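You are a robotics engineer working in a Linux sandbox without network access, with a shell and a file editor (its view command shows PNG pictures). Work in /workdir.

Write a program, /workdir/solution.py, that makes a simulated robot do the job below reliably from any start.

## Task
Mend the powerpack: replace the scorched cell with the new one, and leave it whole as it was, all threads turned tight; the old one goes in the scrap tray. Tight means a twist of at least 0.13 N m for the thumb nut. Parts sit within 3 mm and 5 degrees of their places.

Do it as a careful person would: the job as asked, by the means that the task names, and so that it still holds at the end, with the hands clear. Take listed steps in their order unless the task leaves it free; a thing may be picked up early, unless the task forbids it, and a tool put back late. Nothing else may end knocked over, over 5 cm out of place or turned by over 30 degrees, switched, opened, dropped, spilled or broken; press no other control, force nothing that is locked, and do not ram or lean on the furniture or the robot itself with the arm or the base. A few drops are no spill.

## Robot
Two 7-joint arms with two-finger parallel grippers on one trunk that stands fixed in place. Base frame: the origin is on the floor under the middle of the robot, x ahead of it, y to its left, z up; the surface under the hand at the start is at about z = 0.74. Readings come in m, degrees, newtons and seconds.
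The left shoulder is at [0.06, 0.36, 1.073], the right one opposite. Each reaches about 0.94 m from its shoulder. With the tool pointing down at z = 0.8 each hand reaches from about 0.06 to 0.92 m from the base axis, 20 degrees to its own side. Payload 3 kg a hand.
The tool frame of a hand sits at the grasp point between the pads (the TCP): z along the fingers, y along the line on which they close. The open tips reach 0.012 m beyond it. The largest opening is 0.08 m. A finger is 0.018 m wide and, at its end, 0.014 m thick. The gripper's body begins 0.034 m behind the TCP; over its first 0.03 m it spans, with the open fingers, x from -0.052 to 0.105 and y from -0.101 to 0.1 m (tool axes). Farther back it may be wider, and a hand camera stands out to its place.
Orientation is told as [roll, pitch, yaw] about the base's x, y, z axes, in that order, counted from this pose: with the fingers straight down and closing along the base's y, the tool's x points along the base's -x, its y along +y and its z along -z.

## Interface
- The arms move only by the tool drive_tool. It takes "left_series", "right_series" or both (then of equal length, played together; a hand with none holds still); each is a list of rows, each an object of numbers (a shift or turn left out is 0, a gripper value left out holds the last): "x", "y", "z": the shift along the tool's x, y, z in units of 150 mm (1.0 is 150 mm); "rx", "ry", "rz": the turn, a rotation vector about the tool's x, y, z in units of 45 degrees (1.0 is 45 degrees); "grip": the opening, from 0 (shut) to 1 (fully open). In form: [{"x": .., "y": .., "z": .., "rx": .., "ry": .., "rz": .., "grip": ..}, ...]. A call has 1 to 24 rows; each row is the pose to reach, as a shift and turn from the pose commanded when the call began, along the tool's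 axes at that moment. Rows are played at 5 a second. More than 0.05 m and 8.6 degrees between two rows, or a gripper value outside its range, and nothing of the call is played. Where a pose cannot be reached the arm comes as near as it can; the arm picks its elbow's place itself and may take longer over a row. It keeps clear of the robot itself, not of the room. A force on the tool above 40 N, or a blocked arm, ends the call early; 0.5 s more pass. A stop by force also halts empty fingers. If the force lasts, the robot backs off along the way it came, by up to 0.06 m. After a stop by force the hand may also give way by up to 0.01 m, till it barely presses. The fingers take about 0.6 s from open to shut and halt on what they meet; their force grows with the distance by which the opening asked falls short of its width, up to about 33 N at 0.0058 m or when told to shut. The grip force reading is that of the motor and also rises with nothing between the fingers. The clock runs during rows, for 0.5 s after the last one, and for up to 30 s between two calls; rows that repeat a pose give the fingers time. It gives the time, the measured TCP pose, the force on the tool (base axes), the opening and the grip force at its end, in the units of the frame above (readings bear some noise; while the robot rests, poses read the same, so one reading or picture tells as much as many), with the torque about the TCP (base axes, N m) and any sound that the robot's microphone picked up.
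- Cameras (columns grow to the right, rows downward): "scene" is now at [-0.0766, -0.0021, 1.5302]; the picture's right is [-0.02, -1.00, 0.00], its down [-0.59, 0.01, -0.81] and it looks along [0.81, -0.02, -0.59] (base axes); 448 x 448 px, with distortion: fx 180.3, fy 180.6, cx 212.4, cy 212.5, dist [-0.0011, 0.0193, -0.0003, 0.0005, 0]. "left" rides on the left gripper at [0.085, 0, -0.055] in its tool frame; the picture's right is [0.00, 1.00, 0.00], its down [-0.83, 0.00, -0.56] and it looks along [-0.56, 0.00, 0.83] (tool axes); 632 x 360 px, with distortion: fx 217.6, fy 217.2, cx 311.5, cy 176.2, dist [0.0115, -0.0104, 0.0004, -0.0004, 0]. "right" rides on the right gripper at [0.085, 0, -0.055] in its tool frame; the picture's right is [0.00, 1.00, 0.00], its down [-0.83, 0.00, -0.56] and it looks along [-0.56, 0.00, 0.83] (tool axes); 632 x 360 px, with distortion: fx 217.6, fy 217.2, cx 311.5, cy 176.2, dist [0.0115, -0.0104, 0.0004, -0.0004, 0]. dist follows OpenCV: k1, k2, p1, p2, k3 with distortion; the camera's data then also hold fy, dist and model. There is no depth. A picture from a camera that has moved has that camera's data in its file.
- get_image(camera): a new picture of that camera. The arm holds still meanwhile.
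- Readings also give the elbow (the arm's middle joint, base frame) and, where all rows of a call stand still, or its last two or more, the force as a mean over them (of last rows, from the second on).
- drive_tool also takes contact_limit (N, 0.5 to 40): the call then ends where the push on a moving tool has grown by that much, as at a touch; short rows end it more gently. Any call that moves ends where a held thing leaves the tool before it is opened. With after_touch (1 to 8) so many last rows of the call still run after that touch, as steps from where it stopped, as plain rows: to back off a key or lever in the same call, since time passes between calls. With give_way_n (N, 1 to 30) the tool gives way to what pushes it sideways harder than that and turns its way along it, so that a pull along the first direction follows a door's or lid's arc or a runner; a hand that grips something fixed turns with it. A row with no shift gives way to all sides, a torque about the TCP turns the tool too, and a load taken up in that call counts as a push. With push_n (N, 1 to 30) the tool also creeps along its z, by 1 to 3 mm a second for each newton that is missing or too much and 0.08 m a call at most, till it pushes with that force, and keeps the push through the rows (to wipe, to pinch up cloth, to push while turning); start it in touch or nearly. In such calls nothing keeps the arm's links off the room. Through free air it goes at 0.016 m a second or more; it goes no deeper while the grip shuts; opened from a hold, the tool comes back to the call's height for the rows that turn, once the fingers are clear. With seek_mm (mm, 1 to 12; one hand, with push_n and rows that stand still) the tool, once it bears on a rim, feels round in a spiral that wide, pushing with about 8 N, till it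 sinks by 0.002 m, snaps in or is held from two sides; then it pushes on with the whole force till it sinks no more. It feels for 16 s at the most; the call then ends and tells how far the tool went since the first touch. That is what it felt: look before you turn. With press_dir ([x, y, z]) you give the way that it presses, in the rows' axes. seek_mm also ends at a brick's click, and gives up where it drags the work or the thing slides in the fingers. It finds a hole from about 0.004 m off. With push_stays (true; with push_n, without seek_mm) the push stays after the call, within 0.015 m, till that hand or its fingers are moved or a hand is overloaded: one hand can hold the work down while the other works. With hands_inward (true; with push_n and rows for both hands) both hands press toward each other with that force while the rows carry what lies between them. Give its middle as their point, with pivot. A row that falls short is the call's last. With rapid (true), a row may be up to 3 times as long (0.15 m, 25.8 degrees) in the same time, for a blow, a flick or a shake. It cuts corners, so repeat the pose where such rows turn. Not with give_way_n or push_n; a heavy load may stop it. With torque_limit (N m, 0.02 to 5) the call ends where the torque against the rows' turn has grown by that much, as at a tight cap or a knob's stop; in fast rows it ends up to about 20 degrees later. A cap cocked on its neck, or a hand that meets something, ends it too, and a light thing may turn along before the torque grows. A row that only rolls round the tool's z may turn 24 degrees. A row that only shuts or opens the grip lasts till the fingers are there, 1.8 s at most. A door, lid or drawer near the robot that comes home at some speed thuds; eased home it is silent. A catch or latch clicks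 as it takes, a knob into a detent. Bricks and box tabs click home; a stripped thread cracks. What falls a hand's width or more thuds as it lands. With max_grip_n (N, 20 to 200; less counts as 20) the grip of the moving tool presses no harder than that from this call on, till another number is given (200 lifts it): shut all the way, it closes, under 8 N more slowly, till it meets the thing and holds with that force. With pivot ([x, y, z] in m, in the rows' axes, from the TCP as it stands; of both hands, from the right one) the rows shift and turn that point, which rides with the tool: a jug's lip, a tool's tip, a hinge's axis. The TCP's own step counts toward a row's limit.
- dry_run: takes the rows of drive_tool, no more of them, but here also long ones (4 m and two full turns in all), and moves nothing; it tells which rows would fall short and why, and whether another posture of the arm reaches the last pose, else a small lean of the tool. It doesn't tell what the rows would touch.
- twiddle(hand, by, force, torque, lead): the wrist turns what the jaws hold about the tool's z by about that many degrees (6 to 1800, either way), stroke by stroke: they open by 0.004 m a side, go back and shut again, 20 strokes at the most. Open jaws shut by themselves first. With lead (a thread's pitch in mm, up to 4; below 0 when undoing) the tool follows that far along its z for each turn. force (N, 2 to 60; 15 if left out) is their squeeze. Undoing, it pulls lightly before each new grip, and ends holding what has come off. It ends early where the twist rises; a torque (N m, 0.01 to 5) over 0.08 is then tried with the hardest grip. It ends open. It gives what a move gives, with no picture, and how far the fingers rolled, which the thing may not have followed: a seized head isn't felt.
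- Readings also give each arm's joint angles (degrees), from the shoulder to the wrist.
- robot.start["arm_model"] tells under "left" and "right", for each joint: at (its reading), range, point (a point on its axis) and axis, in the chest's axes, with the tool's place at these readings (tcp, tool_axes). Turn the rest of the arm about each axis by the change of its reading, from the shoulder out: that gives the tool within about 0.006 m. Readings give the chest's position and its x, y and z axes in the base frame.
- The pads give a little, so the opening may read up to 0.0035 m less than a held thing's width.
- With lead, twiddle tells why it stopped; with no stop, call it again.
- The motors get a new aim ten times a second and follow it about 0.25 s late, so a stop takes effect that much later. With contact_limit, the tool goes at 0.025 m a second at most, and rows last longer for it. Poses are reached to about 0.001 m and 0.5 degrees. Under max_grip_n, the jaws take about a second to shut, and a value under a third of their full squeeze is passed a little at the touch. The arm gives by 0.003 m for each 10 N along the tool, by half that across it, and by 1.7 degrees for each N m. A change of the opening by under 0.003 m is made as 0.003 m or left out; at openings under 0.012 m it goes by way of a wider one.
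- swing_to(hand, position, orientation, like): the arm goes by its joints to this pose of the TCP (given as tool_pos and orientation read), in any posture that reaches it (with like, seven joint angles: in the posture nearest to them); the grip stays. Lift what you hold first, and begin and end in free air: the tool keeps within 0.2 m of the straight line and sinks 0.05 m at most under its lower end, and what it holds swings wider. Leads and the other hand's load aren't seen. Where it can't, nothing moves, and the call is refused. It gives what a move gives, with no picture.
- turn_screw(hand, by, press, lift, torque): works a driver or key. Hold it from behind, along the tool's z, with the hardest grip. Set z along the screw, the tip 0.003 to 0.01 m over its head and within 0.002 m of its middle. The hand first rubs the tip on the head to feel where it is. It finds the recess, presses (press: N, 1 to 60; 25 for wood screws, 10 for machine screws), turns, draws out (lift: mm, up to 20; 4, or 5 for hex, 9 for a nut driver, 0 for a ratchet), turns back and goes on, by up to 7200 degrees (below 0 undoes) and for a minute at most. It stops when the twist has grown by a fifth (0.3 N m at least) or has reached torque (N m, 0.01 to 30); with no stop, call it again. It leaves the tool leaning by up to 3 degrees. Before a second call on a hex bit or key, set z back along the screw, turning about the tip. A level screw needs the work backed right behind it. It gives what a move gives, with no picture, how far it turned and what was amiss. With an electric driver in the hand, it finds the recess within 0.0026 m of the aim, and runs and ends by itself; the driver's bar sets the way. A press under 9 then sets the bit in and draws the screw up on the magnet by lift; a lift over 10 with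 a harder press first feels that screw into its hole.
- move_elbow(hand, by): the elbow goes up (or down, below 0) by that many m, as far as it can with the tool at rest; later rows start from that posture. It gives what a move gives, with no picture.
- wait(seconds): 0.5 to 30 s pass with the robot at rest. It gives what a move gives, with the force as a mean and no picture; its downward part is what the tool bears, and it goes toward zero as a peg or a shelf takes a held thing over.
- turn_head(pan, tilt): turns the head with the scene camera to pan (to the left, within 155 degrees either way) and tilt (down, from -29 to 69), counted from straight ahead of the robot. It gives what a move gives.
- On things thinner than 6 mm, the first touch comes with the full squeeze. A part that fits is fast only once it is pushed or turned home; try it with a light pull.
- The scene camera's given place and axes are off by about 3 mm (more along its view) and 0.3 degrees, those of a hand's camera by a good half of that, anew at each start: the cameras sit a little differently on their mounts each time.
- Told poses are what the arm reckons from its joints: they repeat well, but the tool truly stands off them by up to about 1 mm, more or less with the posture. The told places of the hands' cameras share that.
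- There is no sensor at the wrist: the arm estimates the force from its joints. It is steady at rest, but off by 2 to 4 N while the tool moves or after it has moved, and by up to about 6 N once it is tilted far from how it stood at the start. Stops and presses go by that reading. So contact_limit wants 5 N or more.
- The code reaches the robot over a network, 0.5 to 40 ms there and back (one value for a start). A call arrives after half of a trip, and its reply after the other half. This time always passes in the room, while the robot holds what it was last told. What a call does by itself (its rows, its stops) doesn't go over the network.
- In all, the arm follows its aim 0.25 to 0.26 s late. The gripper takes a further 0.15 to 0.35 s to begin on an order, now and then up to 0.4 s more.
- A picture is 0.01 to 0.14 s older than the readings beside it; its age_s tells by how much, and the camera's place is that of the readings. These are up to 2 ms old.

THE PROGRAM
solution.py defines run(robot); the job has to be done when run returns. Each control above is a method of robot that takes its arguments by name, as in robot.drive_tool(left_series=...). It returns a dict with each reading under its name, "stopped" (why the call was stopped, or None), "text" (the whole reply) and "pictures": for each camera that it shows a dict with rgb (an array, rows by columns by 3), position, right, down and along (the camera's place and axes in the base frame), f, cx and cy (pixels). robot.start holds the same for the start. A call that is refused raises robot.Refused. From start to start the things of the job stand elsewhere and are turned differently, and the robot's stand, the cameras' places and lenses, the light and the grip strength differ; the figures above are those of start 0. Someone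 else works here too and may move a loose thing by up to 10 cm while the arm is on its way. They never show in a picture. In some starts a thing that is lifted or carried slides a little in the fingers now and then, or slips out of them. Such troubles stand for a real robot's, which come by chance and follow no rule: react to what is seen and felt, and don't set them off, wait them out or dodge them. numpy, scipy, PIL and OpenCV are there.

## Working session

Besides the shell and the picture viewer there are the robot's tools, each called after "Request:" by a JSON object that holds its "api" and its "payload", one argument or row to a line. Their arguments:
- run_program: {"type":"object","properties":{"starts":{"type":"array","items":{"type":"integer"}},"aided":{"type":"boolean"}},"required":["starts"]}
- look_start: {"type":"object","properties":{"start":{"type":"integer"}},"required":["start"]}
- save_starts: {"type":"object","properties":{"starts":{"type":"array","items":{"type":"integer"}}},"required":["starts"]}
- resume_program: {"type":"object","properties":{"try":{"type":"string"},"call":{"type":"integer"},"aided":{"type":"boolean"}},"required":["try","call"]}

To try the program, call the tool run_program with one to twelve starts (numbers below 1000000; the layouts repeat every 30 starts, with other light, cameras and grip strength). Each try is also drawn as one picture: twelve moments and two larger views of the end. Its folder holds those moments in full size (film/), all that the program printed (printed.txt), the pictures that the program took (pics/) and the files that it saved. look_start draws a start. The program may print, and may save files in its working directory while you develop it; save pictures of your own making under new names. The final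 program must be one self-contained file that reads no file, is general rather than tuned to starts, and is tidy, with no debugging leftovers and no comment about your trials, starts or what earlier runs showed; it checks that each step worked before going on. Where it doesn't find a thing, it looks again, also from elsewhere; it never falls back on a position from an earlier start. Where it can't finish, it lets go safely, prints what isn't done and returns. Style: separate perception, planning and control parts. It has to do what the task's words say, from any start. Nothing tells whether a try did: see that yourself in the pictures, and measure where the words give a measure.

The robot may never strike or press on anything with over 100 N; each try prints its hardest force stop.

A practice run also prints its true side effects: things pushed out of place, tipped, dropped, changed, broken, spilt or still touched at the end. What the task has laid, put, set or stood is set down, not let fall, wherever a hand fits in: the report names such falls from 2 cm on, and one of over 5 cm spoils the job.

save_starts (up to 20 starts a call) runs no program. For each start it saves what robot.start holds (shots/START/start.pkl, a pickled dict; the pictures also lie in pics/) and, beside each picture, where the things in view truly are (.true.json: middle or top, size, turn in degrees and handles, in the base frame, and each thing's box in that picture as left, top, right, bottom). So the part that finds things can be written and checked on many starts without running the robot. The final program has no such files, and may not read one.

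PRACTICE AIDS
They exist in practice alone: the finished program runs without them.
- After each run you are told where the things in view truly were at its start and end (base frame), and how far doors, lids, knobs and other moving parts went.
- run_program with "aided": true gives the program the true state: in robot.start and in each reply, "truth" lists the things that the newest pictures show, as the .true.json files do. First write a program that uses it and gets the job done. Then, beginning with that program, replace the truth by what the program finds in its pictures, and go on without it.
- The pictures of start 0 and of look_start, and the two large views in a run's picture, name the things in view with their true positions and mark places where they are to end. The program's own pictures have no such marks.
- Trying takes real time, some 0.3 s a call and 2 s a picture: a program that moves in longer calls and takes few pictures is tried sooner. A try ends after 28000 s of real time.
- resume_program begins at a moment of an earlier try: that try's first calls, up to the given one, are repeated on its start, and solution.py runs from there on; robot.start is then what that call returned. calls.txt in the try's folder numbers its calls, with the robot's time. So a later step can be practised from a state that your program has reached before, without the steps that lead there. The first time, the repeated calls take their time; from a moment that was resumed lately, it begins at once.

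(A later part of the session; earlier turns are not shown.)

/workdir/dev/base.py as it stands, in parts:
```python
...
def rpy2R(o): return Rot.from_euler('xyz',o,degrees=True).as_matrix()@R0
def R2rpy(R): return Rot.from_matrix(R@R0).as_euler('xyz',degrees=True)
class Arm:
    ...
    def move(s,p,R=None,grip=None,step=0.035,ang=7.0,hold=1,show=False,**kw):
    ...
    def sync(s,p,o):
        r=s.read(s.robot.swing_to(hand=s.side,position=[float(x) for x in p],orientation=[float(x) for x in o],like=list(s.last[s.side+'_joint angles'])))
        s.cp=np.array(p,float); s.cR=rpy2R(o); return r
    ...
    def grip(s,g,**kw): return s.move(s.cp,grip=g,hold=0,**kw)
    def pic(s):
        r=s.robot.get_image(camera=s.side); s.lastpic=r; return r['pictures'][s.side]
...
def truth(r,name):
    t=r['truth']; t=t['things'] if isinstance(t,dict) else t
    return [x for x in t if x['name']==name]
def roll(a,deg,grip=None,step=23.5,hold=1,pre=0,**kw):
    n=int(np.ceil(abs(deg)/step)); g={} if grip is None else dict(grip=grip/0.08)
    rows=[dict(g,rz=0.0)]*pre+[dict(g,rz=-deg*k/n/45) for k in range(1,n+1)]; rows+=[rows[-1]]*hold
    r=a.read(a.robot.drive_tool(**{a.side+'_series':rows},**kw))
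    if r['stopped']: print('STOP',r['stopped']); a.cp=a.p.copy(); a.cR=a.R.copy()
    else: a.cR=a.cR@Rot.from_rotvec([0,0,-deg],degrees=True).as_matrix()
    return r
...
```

View /workdir/v/a.png

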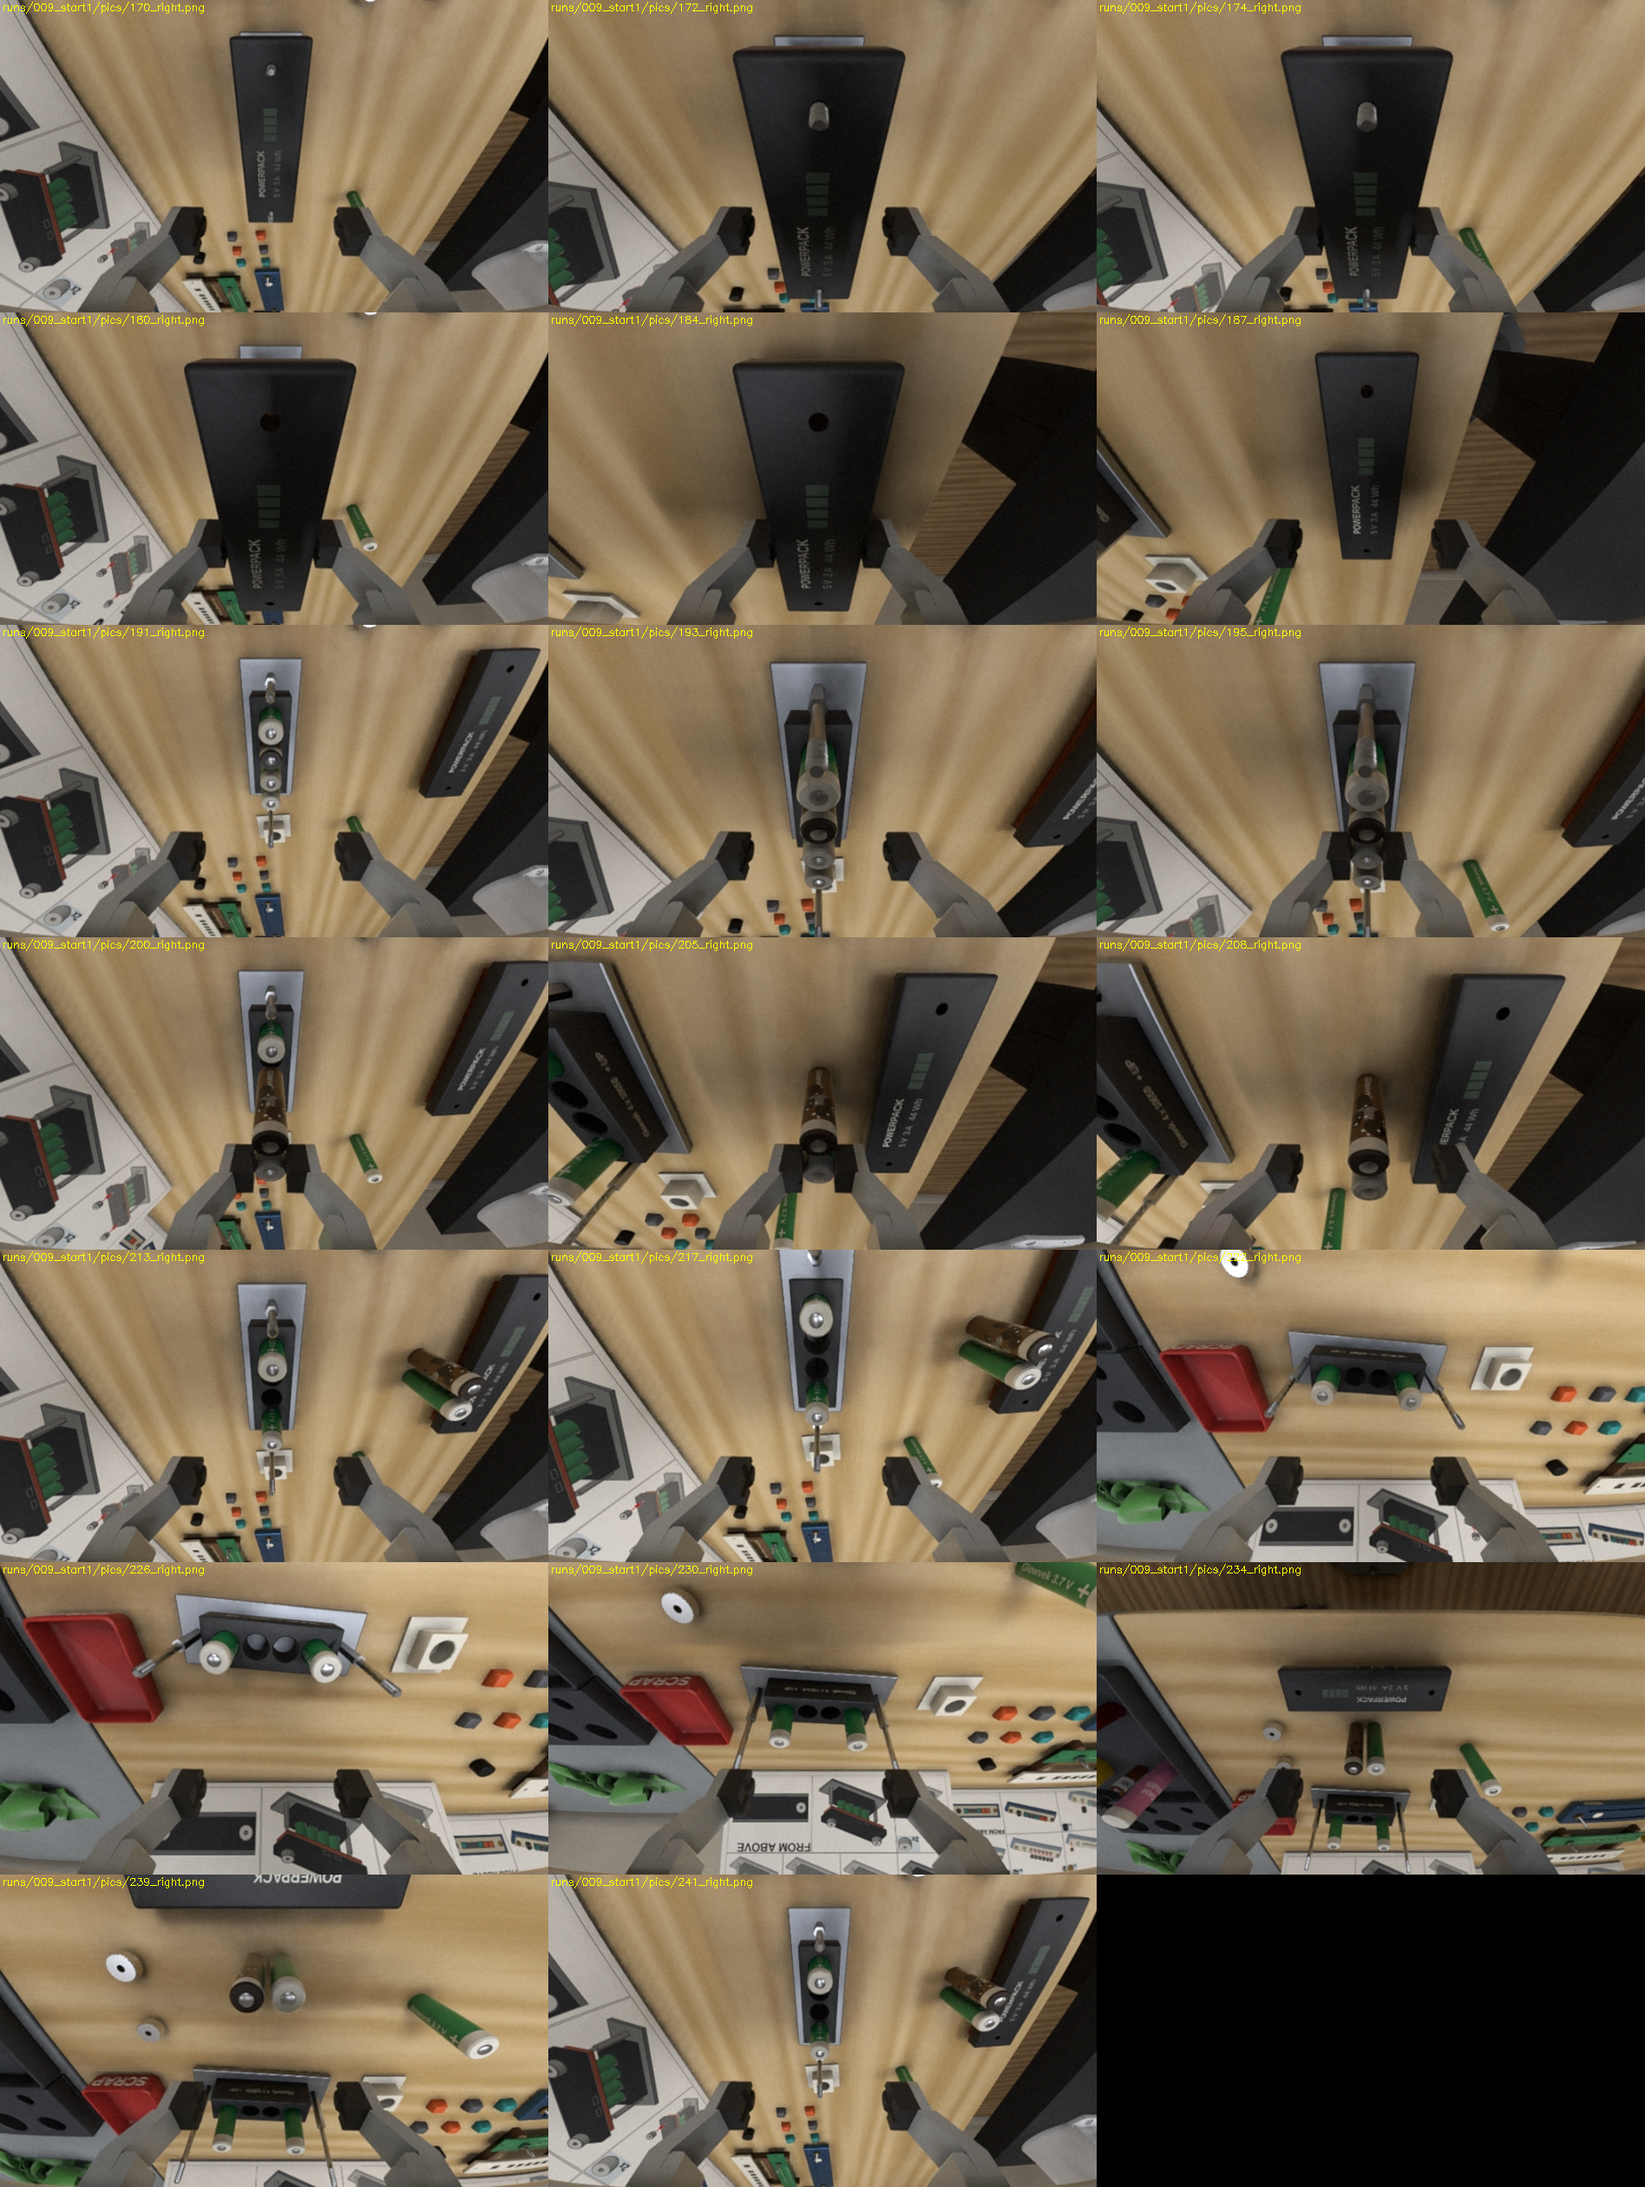

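View /workdir/v/b.png

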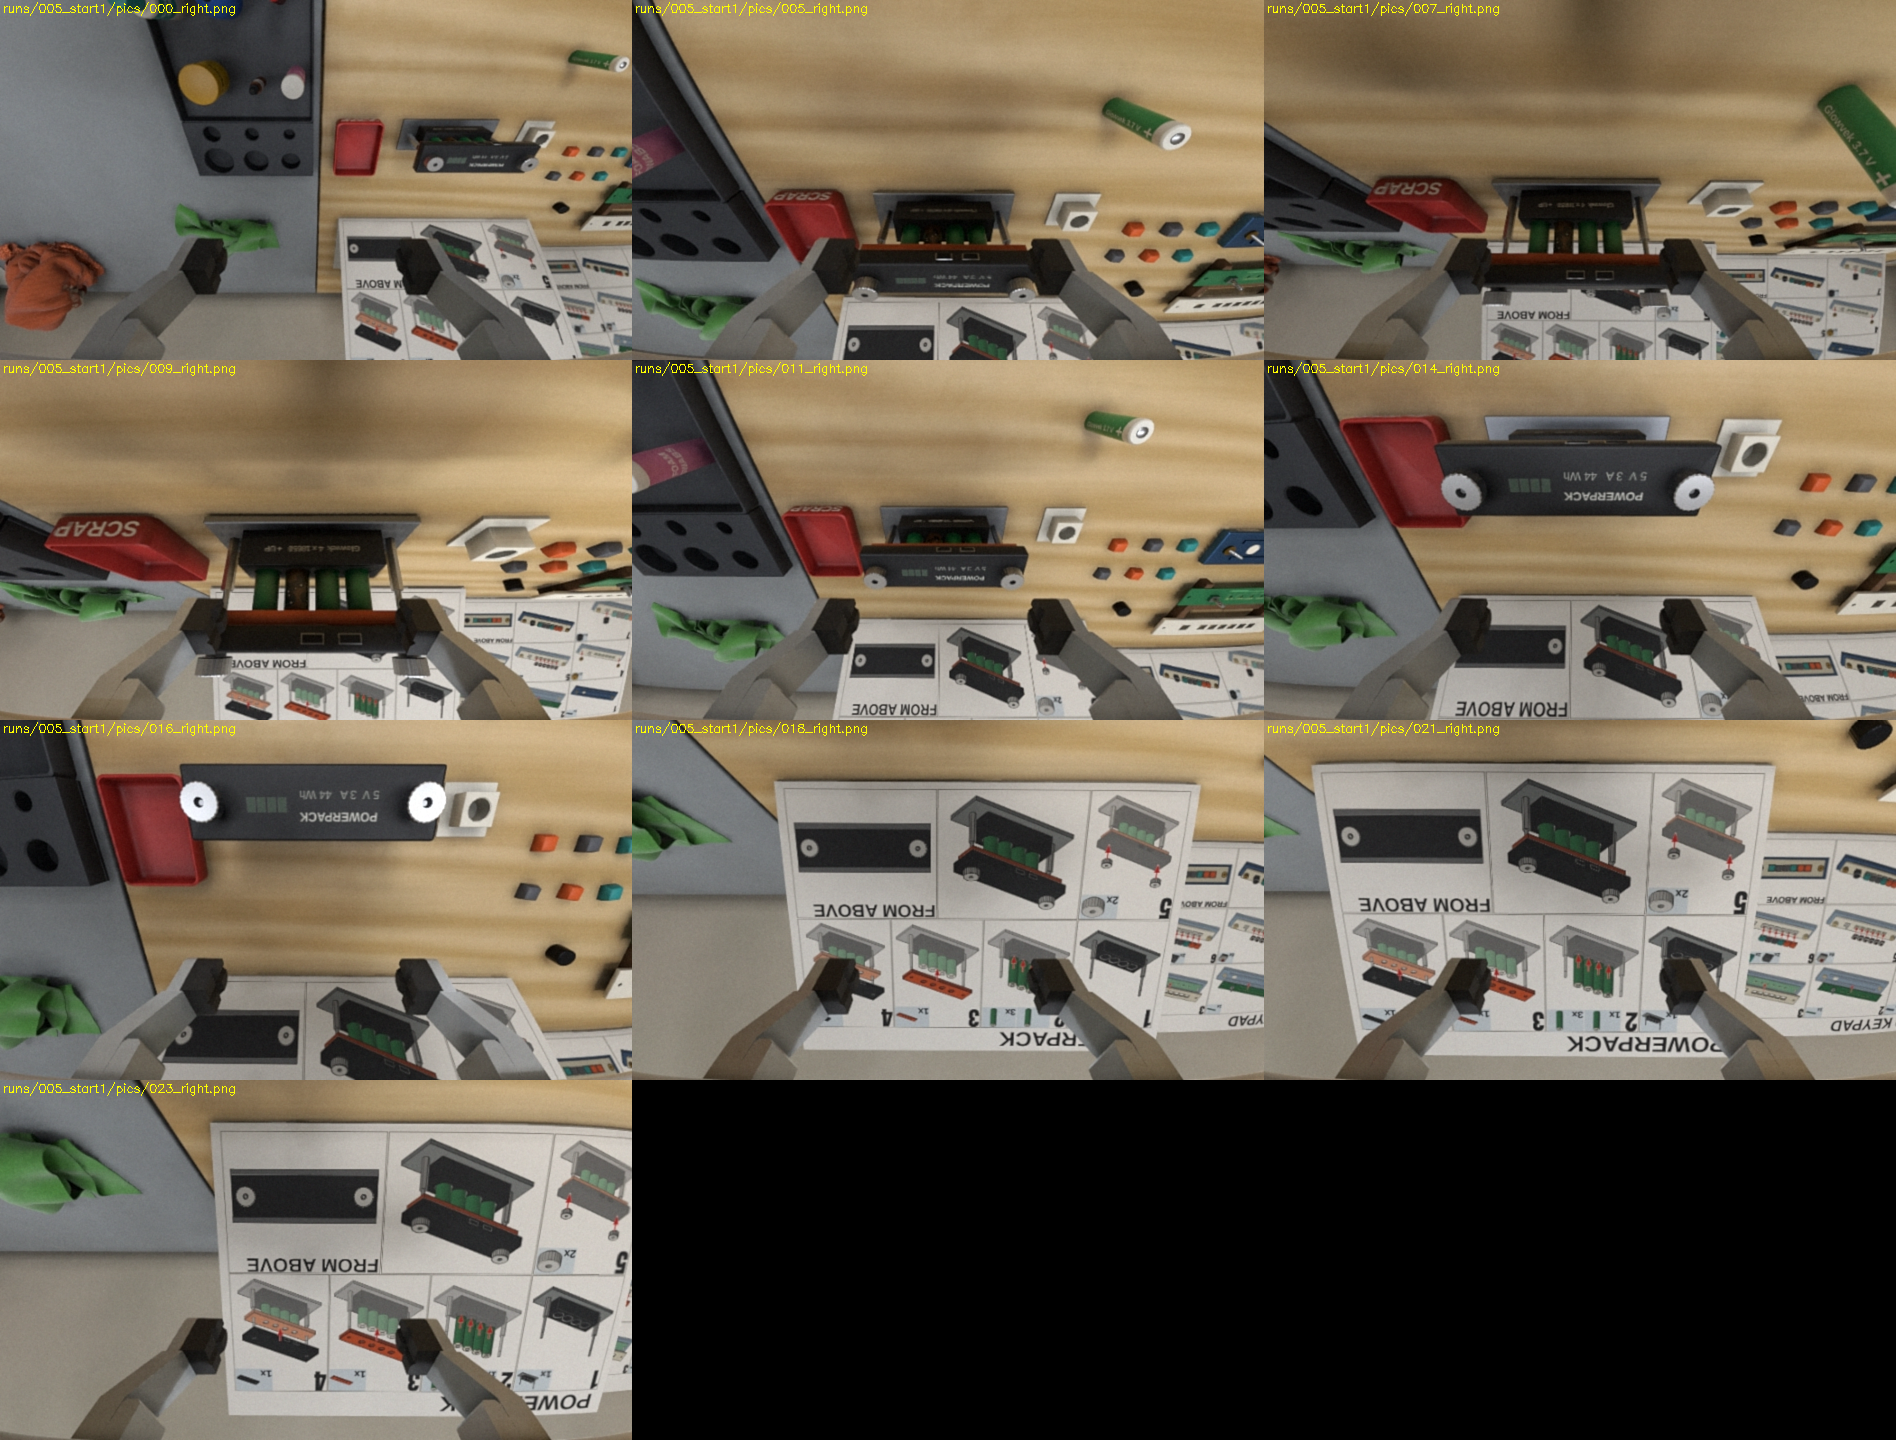

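```bash
cd /workdir; cat runs/013_start1/printed.txt | cut -c1-150 | head -90; ls runs/013_start1
```

```text
press t 13.9 p [ 0.5626 -0.1078  0.8448] o [  0.2   0.2 180. ] err [-0.4  0.2  4.8] F [-4.  -2.2 10.7] T [-0.06  0.09 -0.02] gap 0.0201 gf 45.1
tot 10 yaw 170.3 Tz 0.16 Fz 11.6 z 0.8448 [(-90.0, 0.836, 0), (-100.0, 0.836, 0), (-90.0, 0.822, 0)] []
tot 20 yaw 160.3 Tz 0.06 Fz 11.1 z 0.8447 [(-90.0, 0.836, 0), (-110.0, 0.836, 0), (-90.0, 0.822, 0)] []
tot 30 yaw 150.2 Tz 0.04 Fz 11.6 z 0.8447 [(-90.0, 0.837, 0), (-120.0, 0.836, 0), (-90.0, 0.822, 0)] []
tot 40 yaw 140.3 Tz 0.06 Fz 11.0 z 0.8447 [(-90.0, 0.837, 0), (-129.0, 0.836, 0), (-90.0, 0.822, 0)] []
tot 50 yaw 130.3 Tz 0.22 Fz 10.4 z 0.8447 [(-90.0, 0.837, 0), (-140.0, 0.836, 0), (-90.0, 0.822, 0)] []
tot 60 yaw 120.2 Tz 0.20 Fz 10.6 z 0.8446 [(-90.0, 0.836, 0), (-150.0, 0.836, 0), (-90.0, 0.822, 0)] []
tot 70 yaw 110.3 Tz 0.25 Fz 9.5 z 0.8445 [(-90.0, 0.836, 0), (-159.0, 0.836, 0), (-90.0, 0.822, 0)] []
tot 80 yaw 100.3 Tz 0.15 Fz 10.1 z 0.8445 [(-90.0, 0.836, 0), (-169.0, 0.836, 0), (-90.0, 0.822, 0)] []
tot 90 yaw 90.4 Tz 0.18 Fz 10.6 z 0.8446 [(-90.0, 0.837, 0), (-178.0, 0.836, 0), (-90.0, 0.822, 0)] []
tot 100 yaw 80.3 Tz 0.20 Fz 8.1 z 0.8439 [(-90.0, 0.836, 0), (-179.0, 0.836, 0), (-90.0, 0.822, 0)] []
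tot 110 yaw 70.5 Tz 0.13 Fz 6.8 z 0.8437 [(-90.0, 0.836, 0), (175.0, 0.836, 0), (-90.0, 0.822, 0)] []
tot 120 yaw 60.2 Tz 0.32 Fz 7.8 z 0.8436 [(-90.0, 0.836, 0), (166.0, 0.836, 0), (-90.0, 0.822, 0)] []
tot 130 yaw 50.4 Tz 0.27 Fz 7.9 z 0.8435 [(-90.0, 0.836, 0), (156.0, 0.836, 0), (-90.0, 0.822, 0)] []
tot 140 yaw 40.3 Tz 0.18 Fz 6.8 z 0.8434 [(-90.0, 0.836, 0), (147.0, 0.836, 0), (-90.0, 0.822, 0)] []
tot 150 yaw 30.5 Tz 0.34 Fz 6.7 z 0.8434 [(-90.0, 0.836, 0), (138.0, 0.836, 0), (-90.0, 0.822, 0)] []
tot 160 yaw 20.7 Tz 0.34 Fz 5.8 z 0.8431 [(-92.0, 0.836, 0), (128.0, 0.836, 0), (-92.0, 0.822, 0)] []
tot 170 yaw 10.1 Tz 0.06 Fz 3.7 z 0.8434 [(-101.0, 0.837, 0), (118.0, 0.836, 0), (-100.0, 0.822, 0)] []
tot 180 yaw 0.5 Tz 0.32 Fz 5.3 z 0.8432 [(-107.0, 0.836, 0), (109.0, 0.836, 0), (-107.0, 0.822, 0)] []
open t 31.2 p [ 0.5628 -0.1084  0.8443] o [-0.2  0.2  0.1] err [-0.2 -0.4 -0.7] F [-1.2  1.6 -0.6] T [-0.15 -0.22  0.14] gap 0.0295 gf 0.1
    [('thumb nut', [0.6, 0.011, 0.836], -107.0, 0), ('thumb nut', [0.562, -0.11, 0.836], 109.0, 0), ('contact l', [0.581, -0.05, 0.822], -107.0, 0)]
press t 36.1 p [ 0.563  -0.1088  0.845 ] o [  0.2   0.  180. ] err [ 0.  -0.8  5. ] F [-5.6 -5.9 11.5] T [-0.04  0.02  0.09] gap 0.0195 gf 45.2
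tot 190 yaw 170.3 Tz 0.41 Fz 12.1 z 0.8450 [(-107.0, 0.836, 0), (100.0, 0.836, 0), (-107.0, 0.822, 0)] []
tot 200 yaw 160.5 Tz 0.37 Fz 12.7 z 0.8446 [(-107.0, 0.836, 0), (93.0, 0.836, 0), (-107.0, 0.822, 0)] []
tot 210 yaw 150.4 Tz 0.25 Fz 10.4 z 0.8441 [(-107.0, 0.836, 0), (93.0, 0.836, 0), (-107.0, 0.822, 0)] []
tot 220 yaw 140.1 Tz 0.25 Fz 7.6 z 0.8433 [(-107.0, 0.836, 0), (93.0, 0.836, 0), (-107.0, 0.822, 0)] []
tot 230 yaw 130.4 Tz 0.32 Fz 9.4 z 0.8430 [(-108.0, 0.837, 0), (89.0, 0.836, 0), (-108.0, 0.822, 0)] []
tot 240 yaw 120.4 Tz 0.40 Fz 6.9 z 0.8428 [(-112.0, 0.836, 0), (80.0, 0.836, 0), (-112.0, 0.822, 0)] []
tot 250 yaw 110.3 Tz 0.16 Fz 7.3 z 0.8430 [(-121.0, 0.836, 0), (71.0, 0.836, 0), (-121.0, 0.822, 0)] []
tot 260 yaw 100.1 Tz 0.09 Fz 5.7 z 0.8429 [(-130.0, 0.836, 0), (61.0, 0.836, 0), (-130.0, 0.822, 0)] []
tot 270 yaw 90.2 Tz 0.09 Fz 7.9 z 0.8427 [(-136.0, 0.836, 0), (55.0, 0.836, 0), (-136.0, 0.822, 0)] []
tot 280 yaw 80.2 Tz 0.17 Fz 6.2 z 0.8428 [(-143.0, 0.836, 0), (48.0, 0.836, 0), (-143.0, 0.822, 0)] []
tot 290 yaw 70.1 Tz 0.15 Fz 6.4 z 0.8425 [(-143.0, 0.836, 0), (48.0, 0.836, 0), (-143.0, 0.822, 0)] []
tot 300 yaw 60.5 Tz 0.41 Fz 6.5 z 0.8426 [(-143.0, 0.836, 0), (48.0, 0.836, 0), (-143.0, 0.822, 0)] []
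tot 310 yaw 50.4 Tz 0.14 Fz 6.8 z 0.8425 [(-145.0, 0.836, 0), (40.0, 0.836, 0), (-144.0, 0.822, 0)] []
tot 320 yaw 40.3 Tz 0.29 Fz 7.0 z 0.8425 [(-152.0, 0.837, 0), (30.0, 0.836, 0), (-151.0, 0.822, 0)] []
tot 330 yaw 30.1 Tz 0.14 Fz 6.4 z 0.8428 [(-161.0, 0.837, 0), (20.0, 0.836, 0), (-161.0, 0.822, 0)] []
tot 340 yaw 20.1 Tz 0.14 Fz 6.7 z 0.8425 [(-171.0, 0.837, 0), (10.0, 0.836, 0), (-171.0, 0.822, 0)] []
tot 350 yaw 10.3 Tz 0.06 Fz 5.4 z 0.8424 [(179.0, 0.837, 0), (0.0, 0.836, 0), (179.0, 0.822, 0)] []
tot 360 yaw 0.0 Tz 0.38 Fz 5.4 z 0.8424 [(169.0, 0.836, 0), (-10.0, 0.836, 0), (169.0, 0.822, 0)] []
open t 53.7 p [ 0.5628 -0.1077  0.8448] o [ 0.1  0.2 -0.3] err [-0.2  0.3 -0.2] F [-0.4  0.  -0.5] T [-0.12 -0.04  0.08] gap 0.0295 gf 0.0
    [('thumb nut', [0.687, -0.134, 0.836], 168.0, 0), ('thumb nut', [0.564, -0.107, 0.836], -11.0, 0), ('contact l', [0.625, -0.121, 0.822], 168.0, 0)
press t 58.8 p [ 0.5632 -0.1074  0.8449] o [   0.1   -0.  -179.8] err [0.2 0.6 4.9] F [-2.4  1.4 11. ] T [-0.18  0.09  0.14] gap 0.0195 gf 44.7
tot 370 yaw 170.5 Tz 0.29 Fz 8.9 z 0.8444 [(168.0, 0.836, 0), (-12.0, 0.836, 0), (168.0, 0.822, 0)] []
tot 380 yaw 160.2 Tz 0.29 Fz 7.4 z 0.8437 [(168.0, 0.836, 0), (-12.0, 0.836, 0), (168.0, 0.822, 0)] []
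tot 390 yaw 150.5 Tz 0.21 Fz 8.0 z 0.8433 [(166.0, 0.836, 0), (-13.0, 0.836, 0), (166.0, 0.822, 0)] []
tot 400 yaw 139.8 Tz 0.37 Fz 5.8 z 0.8431 [(157.0, 0.836, 0), (-23.0, 0.836, 0), (157.0, 0.822, 0)] []
tot 410 yaw 130.1 Tz 0.16 Fz 5.0 z 0.8430 [(149.0, 0.837, 0), (-31.0, 0.836, 0), (149.0, 0.822, 0)] []
tot 420 yaw 120.5 Tz 0.35 Fz 6.2 z 0.8431 [(139.0, 0.836, 0), (-41.0, 0.836, 0), (140.0, 0.822, 0)] []
tot 430 yaw 110.1 Tz 0.11 Fz 4.7 z 0.8430 [(130.0, 0.837, 0), (-50.0, 0.836, 0), (131.0, 0.822, 0)] []
tot 440 yaw 100.2 Tz 0.27 Fz 4.4 z 0.8429 [(121.0, 0.837, 0), (-60.0, 0.836, 0), (121.0, 0.822, 0)] []
tot 450 yaw 90.1 Tz 0.23 Fz 6.6 z 0.8428 [(112.0, 0.837, 0), (-69.0, 0.836, 0), (112.0, 0.822, 0)] []
tot 460 yaw 80.4 Tz 0.10 Fz 5.8 z 0.8428 [(104.0, 0.837, 0), (-77.0, 0.836, 0), (104.0, 0.822, 0)] []
tot 470 yaw 70.4 Tz 0.28 Fz 7.3 z 0.8427 [(95.0, 0.836, 0), (-86.0, 0.836, 0), (95.0, 0.822, 0)] []
tot 480 yaw 60.2 Tz 0.32 Fz 5.7 z 0.8426 [(91.0, 0.836, 0), (-90.0, 0.836, 0), (91.0, 0.822, 0)] []
tot 490 yaw 50.0 Tz 0.25 Fz 6.3 z 0.8426 [(89.0, 0.836, 0), (-93.0, 0.836, 0), (89.0, 0.822, 0)] []
tot 500 yaw 40.1 Tz 0.19 Fz 7.0 z 0.8427 [(85.0, 0.836, 0), (-96.0, 0.836, 0), (85.0, 0.822, 0)] []
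tot 510 yaw 30.2 Tz 0.29 Fz 6.6 z 0.8427 [(78.0, 0.837, 0), (-103.0, 0.836, 0), (78.0, 0.822, 0)] []
tot 520 yaw 19.9 Tz 0.07 Fz 6.9 z 0.8426 [(69.0, 0.837, 0), (-113.0, 0.836, 0), (69.0, 0.823, 0)] []
tot 530 yaw 10.0 Tz 0.28 Fz 5.9 z 0.8425 [(60.0, 0.836, 0), (-122.0, 0.836, 0), (60.0, 0.822, 0)] []
tot 540 yaw 0.1 Tz 0.25 Fz 7.9 z 0.8424 [(52.0, 0.837, 0), (-131.0, 0.836, 0), (52.0, 0.822, 0)] []
open t 76.5 p [ 0.5631 -0.1078  0.8443] o [ 0.  -0.2 -0.1] err [ 0.1  0.2 -0.7] F [-0.1 -0.4 -1.2] T [-0.13 -0.07  0.19] gap 0.0295 gf 0.1
    [('thumb nut', [0.485, -0.205, 0.836], 51.0, 0), ('thumb nut', [0.564, -0.107, 0.836], -131.0, 0), ('contact l', [0.524, -0.156, 0.822], 51.0, 0)]
press t 81.3 p [ 0.5632 -0.1076  0.8448] o [   0.1   -0.1 -179.9] err [0.2 0.4 4.8] F [-3.9  0.7 10.1] T [-0.26 -0.27  0.12] gap 0.0195 gf 44.8
tot 550 yaw 170.4 Tz 0.25 Fz 10.8 z 0.8445 [(45.0, 0.836, 0), (-137.0, 0.836, 0), (45.0, 0.822, 0)] []
tot 560 yaw 160.3 Tz 0.29 Fz 7.4 z 0.8437 [(45.0, 0.836, 0), (-138.0, 0.836, 0), (45.0, 0.822, 0)] []
tot 570 yaw 150.3 Tz 0.20 Fz 6.7 z 0.8433 [(45.0, 0.836, 0), (-138.0, 0.836, 0), (45.0, 0.822, 0)] []
tot 580 yaw 140.7 Tz 0.45 Fz 5.1 z 0.8431 [(45.0, 0.836, 0), (-139.0, 0.836, 0), (45.0, 0.822, 0)] []
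tot 590 yaw 130.4 Tz 0.09 Fz 5.0 z 0.8428 [(45.0, 0.836, 0), (-139.0, 0.836, 0), (45.0, 0.822, 0)] []
tot 600 yaw 119.9 Tz 0.26 Fz 4.8 z 0.8427 [(44.0, 0.837, 0), (-140.0, 0.836, 0), (45.0, 0.822, 0)] []
tot 610 yaw 110.5 Tz 0.25 Fz 5.3 z 0.8427 [(41.0, 0.836, 0), (-143.0, 0.836, 0), (41.0, 0.822, 0)] []
tot 620 yaw 100.1 Tz 0.12 Fz 5.7 z 0.8425 [(32.0, 0.837, 0), (-152.0, 0.836, 0), (32.0, 0.822, 0)] []
tot 630 yaw 90.1 Tz 0.22 Fz 8.0 z 0.8425 [(23.0, 0.837, 0), (-161.0, 0.836, 0), (23.0, 0.822, 0)] []
tot 640 yaw 80.1 Tz 0.06 Fz 7.4 z 0.8427 [(14.0, 0.837, 0), (-171.0, 0.836, 0), (14.0, 0.822, 0)] []
tot 650 yaw 70.2 Tz 0.00 Fz 7.9 z 0.8426 [(4.0, 0.837, 0), (179.0, 0.836, 0), (4.0, 0.822, 0)] []
tot 660 yaw 60.2 Tz 0.28 Fz 7.6 z 0.8426 [(-5.0, 0.836, 0), (170.0, 0.836, 0), (-5.0, 0.822, 0)] []
tot 670 yaw 50.2 Tz 0.24 Fz 7.8 z 0.8426 [(-14.0, 0.836, 0), (160.0, 0.836, 0), (-14.0, 0.822, 0)] []
tot 680 yaw 40.3 Tz 0.44 Fz 7.5 z 0.8426 [(-24.0, 0.836, 0), (150.0, 0.836, 0), (-24.0, 0.822, 0)] []
tot 690 yaw 30.0 Tz 0.29 Fz 7.3 z 0.8426 [(-33.0, 0.837, 0), (141.0, 0.836, 0), (-33.0, 0.822, 0)] []
tot 700 yaw 19.9 Tz 0.10 Fz 9.3 z 0.8426 [(-43.0, 0.837, 0), (131.0, 0.836, 0), (-43.0, 0.822, 0)] []
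tot 710 yaw 10.1 Tz 0.11 Fz 8.2 z 0.8424 [(-52.0, 0.836, 0), (122.0, 0.836, 0), (-52.0, 0.822, 0)] []
tot 720 yaw -0.2 Tz 0.22 Fz 7.3 z 0.8424 [(-62.0, 0.837, 0), (112.0, 0.836, 0), (-62.0, 0.822, 0)] []
open t 97.3 p [ 0.5629 -0.1082  0.8447] o [-0.2  0.   0. ] err [-0.1 -0.2 -0.3] F [-0.8 -0.5 -0.8] T [-0.05 -0.15  0.07] gap 0.0298 gf 0.1
    [('thumb nut', [0.503, 0.003, 0.836], -63.0, 0), ('thumb nut', [0.561, -0.109, 0.836], 111.0, 0), ('contact l', [0.532, -0.053, 0.822], -62.0, 0)]
calls.txt
film
film.png
pics
printed.txt
solution.py
```

```bash
cd /workdir; cat > dev/e10.py <<'E'
def st(a,tag):
    a.pic(); r=a.lastpic
    print(tag,'yaw %.1f Tz %.2f Fz %.1f gap %.4f'%(R2rpy(a.R)[2],a.T[2],a.F[2],a.gap),[(x['yaw'],x['centre'][2]) for x in truth(r,'thumb nut')+truth(r,'contact lid')],flush=True)
def run(robot):
    a=Arm(robot,'right')
    a.cp=np.array([0.563,-0.108,0.8435]); a.cR=rpy2R([0,0,90])
    a.move(a.cp+[0,0,0.001],grip=0.03); P=a.cp.copy(); roll(a,90)
    for L in [0.02,0.03,0.05,0.07,0.09,0.11]:
        out=[]
        for k in range(2):
            a.sync(P,[0,0,180]); r=roll(a,-100,step=5,torque_limit=L); out.append((round(180-R2rpy(a.R)[2]%360),bool(r['stopped']),a.T[2]))
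        print('air',L,out)
    for L in [0.05,0.08,0.11,0.14,0.17,0.20]:
        a.sync(P,[0,0,180]); a.grip(0); r=roll(a,-60,step=3,torque_limit=L); print(L,r['stopped']); st(a,'  '); a.grip(0.03)
E
cat dev/base.py dev/e10.py > solution.py
```

```text
(no output)
```

Request:
{"api": "resume_program", "payload": {
  "try": "006_start1",
  "call": 6,
  "aided": true
}}

```text
start 1: the program ran to its end; ended at 104 s after 56 calls; force stops 8, the hardest at 71 N; side effects: bp base tipped; bp scrap was pushed out of place; bp base was pushed out of place; picture: runs/014_start1/film.png
truly, at the start (base frame, m): cell frame middle [0.563, -0.045, 0.81], turned -90.0 degrees; contact lid middle [0.563, -0.045, 0.822], turned -90.0 degrees; battery cell middle [0.563, -0.011, 0.781], turned -90.0 degrees; battery cell middle [0.563, -0.034, 0.781], turned -90.0 degrees; new cell middle [0.443, 0.103, 0.773], turned 100.0 degrees; battery cell middle [0.563, -0.079, 0.781], turned -90.0 degrees; thumb nut middle [0.563, 0.018, 0.836], turned -90.0 degrees; thumb nut middle [0.563, -0.108, 0.836], turned -90.0 degrees; scorched cell middle [0.563, -0.056, 0.781], turned -90.0 degrees; scrap tray top [0.585, -0.195, 0.744], turned -90.0 degrees; swab tube middle [0.47, -0.294, 0.785], turned -90.0 degrees; lens fluid bottle middle [0.48, -0.347, 0.774], turned -90.0 degrees; red lens brush middle [0.38, -0.312, 0.788], turned -90.0 degrees; air blower middle [0.385, -0.377, 0.798], turned -90.0 degrees; putty pot middle [0.475, -0.417, 0.769], turned -90.0 degrees; cleaning caddy middle [0.483, -0.372, 0.752], turned -90.0 degrees
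truly, at the end (base frame, m): cell frame middle [0.377, -0.027, 0.763], turned -94.0 degrees; contact lid middle [0.365, -0.027, 0.762], turned -94.0 degrees; battery cell middle [0.409, 0.004, 0.765], turned -94.0 degrees; battery cell middle [0.407, -0.018, 0.765], turned -94.0 degrees; new cell middle [0.443, 0.103, 0.773], turned 100.0 degrees; battery cell middle [0.405, -0.063, 0.765], turned -94.0 degrees; thumb nut middle [0.356, 0.037, 0.761], turned -94.0 degrees; thumb nut middle [0.348, -0.089, 0.761], turned -94.0 degrees; scorched cell middle [0.406, -0.041, 0.765], turned -94.0 degrees; scrap tray top [0.475, -0.131, 0.744], turned -29.0 degrees; scrap tray middle [0.475, -0.131, 0.752], turned -29.0 degrees; powerpack base middle [0.398, -0.029, 0.765], turned -94.0 degrees; swab tube middle [0.47, -0.294, 0.785], turned -90.0 degrees; cell stand middle [0.563, 0.105, 0.751], turned -90.0 degrees; lens fluid bottle middle [0.48, -0.347, 0.774], turned -90.0 degrees; cleaning caddy middle [0.483, -0.372, 0.752], turned -90.0 degrees
(100, True, np.float64(0.2))]
STOP stopped in row 10 (right hand): the torque grew by the amount asked; the commanded pose is now the measured one
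STOP stopped in row 1 (right hand): the torque grew by the amount asked; the commanded pose is now the measured one
air 0.05 [(121, True, np.float64(0.02)), (109, True, np.float64(0.2))]
STOP stopped in row 8 (right hand): the torque grew by the amount asked; the commanded pose is now the measured one
STOP stopped in row 3 (right hand): the torque grew by the amount asked; the commanded pose is now the measured one
air 0.07 [(137, True, np.float64(0.02)), (134, True, np.float64(0.02))]
STOP stopped in row 9 (right hand): the torque grew by the amount asked; the commanded pose is now the measured one
air 0.09 [(164, True, np.float64(-0.03)), (-106, False, np.float64(0.04))]
STOP stopped in row 18 (right hand): the torque grew by the amount asked; the commanded pose is now the measured one
air 0.11 [(-43, True, np.float64(0.27)), (-71, False, np.float64(0.09))]
STOP stopped in row 5 (right hand): the torque grew by the amount asked; the commanded pose is now the measured one
0.05 stopped in row 5 (right hand): the torque grew by the amount asked; the commanded pose is now the measured one
   yaw 170.6 Tz 0.05 Fz -1.5 gap 0.0000 [(-94.0, 0.761), (-94.0, 0.761), (-94.0, 0.762)]
STOP stopped in row 6 (right hand): the torque grew by the amount asked; the commanded pose is now the measured one
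0.08 stopped in row 6 (right hand): the torque grew by the amount asked; the commanded pose is now the measured one
   yaw 166.0 Tz -0.02 Fz -0.7 gap 0.0000 [(-94.0, 0.761), (-94.0, 0.761), (-94.0, 0.762)]
STOP stopped in row 5 (right hand): the torque grew by the amount asked; the commanded pose is now the measured one
0.11 stopped in row 5 (right hand): the torque grew by the amount asked; the commanded pose is now the measured one
   yaw 168.2 Tz 0.09 Fz -0.5 gap 0.0000 [(-94.0, 0.761), (-94.0, 0.761), (-94.0, 0.762)]
0.14 None
   yaw 120.1 Tz 0.10 Fz 0.9 gap 0.0000 [(-94.0, 0.761), (-94.0, 0.761), (-94.0, 0.762)]
STOP stopped in row 8 (right hand): the torque grew by the amount asked; the commanded pose is now the measured one
0.17 stopped in row 8 (right hand): the torque grew by the amount asked; the commanded pose is now the measured one
   yaw 162.3 Tz 0.06 Fz -0.6 gap 0.0000 [(-94.0, 0.761), (-94.0, 0.761), (-94.0, 0.762)]
0.2 None
   yaw 119.8 Tz 0.21 Fz -0.2 gap 0.0000 [(-94.0, 0.761), (-94.0, 0.761), (-94.0, 0.762)]
```

```bash
cd /workdir; head -20 runs/014_start1/printed.txt | cut -c1-200; cut -c1-220 runs/014_start1/calls.txt | sed -n 6,30p
```

```text
STOP stopped in row 2 (right hand): the torque grew by the amount asked; the commanded pose is now the measured one
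STOP stopped in row 3 (right hand): the torque grew by the amount asked; the commanded pose is now the measured one
air 0.02 [(2, True, np.float64(0.03)), (6, True, np.float64(0.03))]
STOP stopped in row 2 (right hand): the torque grew by the amount asked; the commanded pose is now the measured one
STOP stopped in row 21 (right hand): the torque grew by the amount asked; the commanded pose is now the measured one
air 0.03 [(2, True, np.float64(0.06)), (100, True, np.float64(0.2))]
STOP stopped in row 10 (right hand): the torque grew by the amount asked; the commanded pose is now the measured one
STOP stopped in row 1 (right hand): the torque grew by the amount asked; the commanded pose is now the measured one
air 0.05 [(121, True, np.float64(0.02)), (109, True, np.float64(0.2))]
STOP stopped in row 8 (right hand): the torque grew by the amount asked; the commanded pose is now the measured one
STOP stopped in row 3 (right hand): the torque grew by the amount asked; the commanded pose is now the measured one
air 0.07 [(137, True, np.float64(0.02)), (134, True, np.float64(0.02))]
STOP stopped in row 9 (right hand): the torque grew by the amount asked; the commanded pose is now the measured one
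air 0.09 [(164, True, np.float64(-0.03)), (-106, False, np.float64(0.04))]
STOP stopped in row 18 (right hand): the torque grew by the amount asked; the commanded pose is now the measured one
air 0.11 [(-43, True, np.float64(0.27)), (-71, False, np.float64(0.09))]
STOP stopped in row 5 (right hand): the torque grew by the amount asked; the commanded pose is now the measured one
0.05 stopped in row 5 (right hand): the torque grew by the amount asked; the commanded pose is now the measured one
   yaw 170.6 Tz 0.05 Fz -1.5 gap 0.0000 [(-94.0, 0.761), (-94.0, 0.761), (-94.0, 0.762)]
STOP stopped in row 6 (right hand): the torque grew by the amount asked; the commanded pose is now the measured one
6 9.0 s drive_tool
7 9.9 s drive_tool
8 11.4 s drive_tool
9 12.2 s swing_to
10 13.1 s drive_tool
11 13.9 s swing_to
12 14.9 s drive_tool
13 15.8 s swing_to
14 16.7 s drive_tool
15 17.4 s swing_to
16 22.3 s drive_tool
17 23.6 s swing_to
18 26.4 s drive_tool
19 27.7 s swing_to
20 28.3 s drive_tool
21 29.4 s swing_to
22 31.9 s drive_tool
23 33.0 s swing_to
24 34.0 s drive_tool
25 35.2 s swing_to
26 37.5 s drive_tool
27 38.8 s swing_to
28 43.6 s drive_tool
29 45.3 s swing_to
30 50.5 s drive_tool
```

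View /workdir/runs/014_start1/film.png

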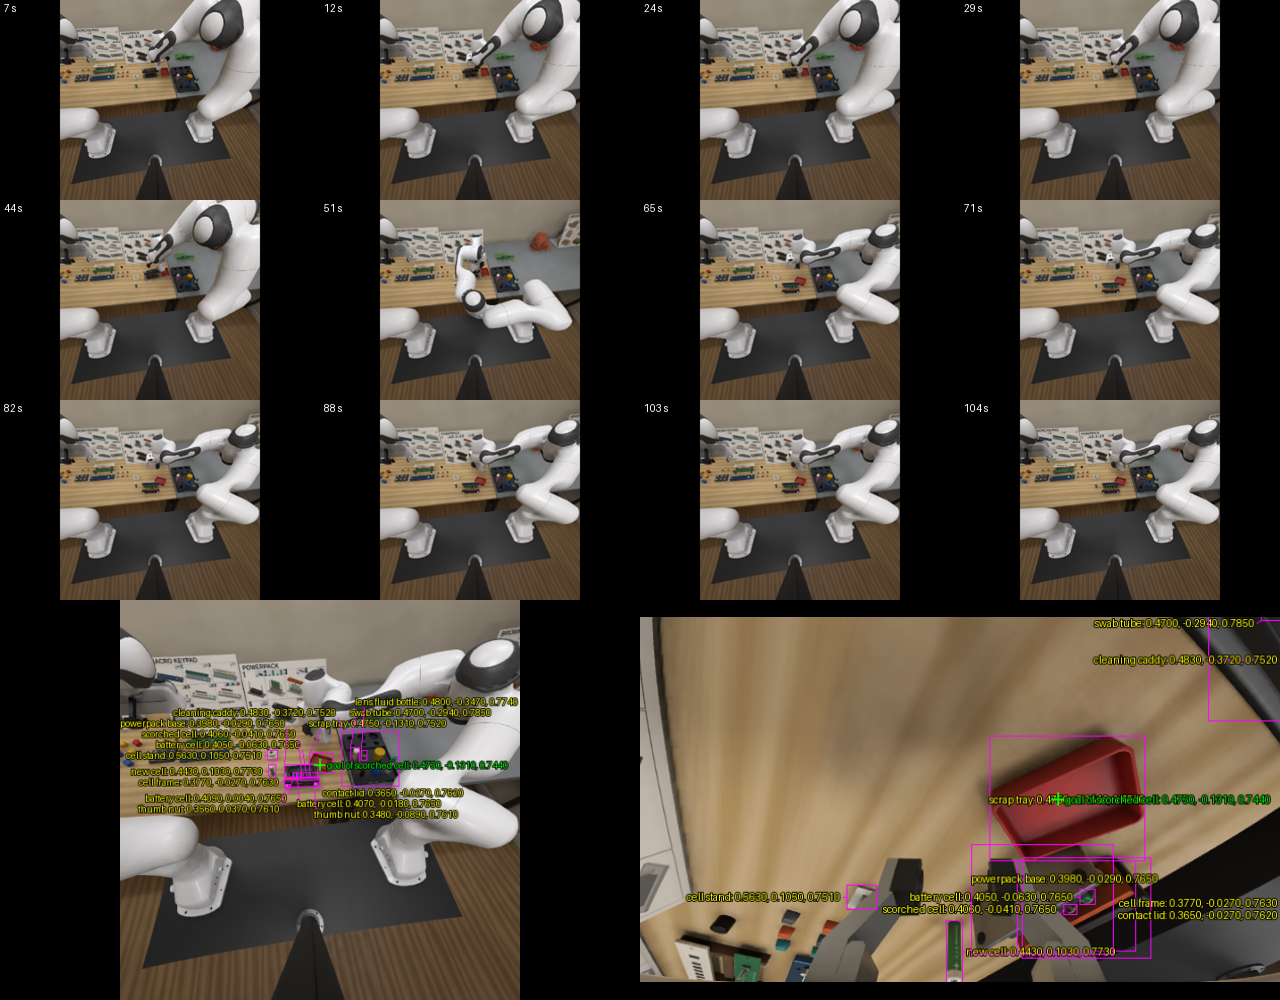

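```bash
cd /workdir; cat > dev/e10.py <<'E'
def series(a,n,step,tag):
    out=[]
    for k in range(n):
        r=roll(a,step,hold=0); out.append([R2rpy(a.R)[2],a.T[2],a.F[2],a.gap]+([x['yaw'] for x in truth(r,'thumb nut') if x['centre'][1]<-0.09]+[0])[:1]+[x['yaw'] for x in truth(r,'contact lid')])
    out=np.array(out)
    for c in np.array_split(out,max(1,n//15)):
        print(tag,'yaw %.0f..%.0f Tz %.3f sd %.3f Fz %.1f gap %.4f nut %d..%d lid %d..%d'%(c[0,0],c[-1,0],c[:,1].mean(),c[:,1].std(),c[:,2].mean(),c[:,3].mean(),c[0,4],c[-1,4],c[0,5],c[-1,5]),flush=True)
def run(robot):
    a=Arm(robot,'right')
    a.cp=np.array([0.563,-0.108,0.8435]); a.cR=rpy2R([0,0,90])
    a.move(a.cp+[0,0,0.001],grip=0.03); P=a.cp.copy(); roll(a,90); a.pic()
    series(a,60,-3,'airCW'); series(a,60,3,'airCCW')
    a.grip(0); series(a,60,-3,'nut'); a.grip(0.03); roll(a,180); a.pic()
    a.grip(0); series(a,30,-3,'nut'); 
    print([robot.wait(seconds=0.5)['right_ft_torque'][2] for k in range(4)])
    series(a,30,3,'back')
    r=robot.wait(seconds=2); print(r['right_force'],r.get('right_mean force'))
    for k in range(3):
        a.move(a.cp+[0,0,0.02]); r=robot.wait(seconds=2); print('up',r['right_force'],r.get('right_mean force'),r['right_ft_torque']); 
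E
cat dev/base.py dev/e10.py > solution.py
```

```text
(no output)
```

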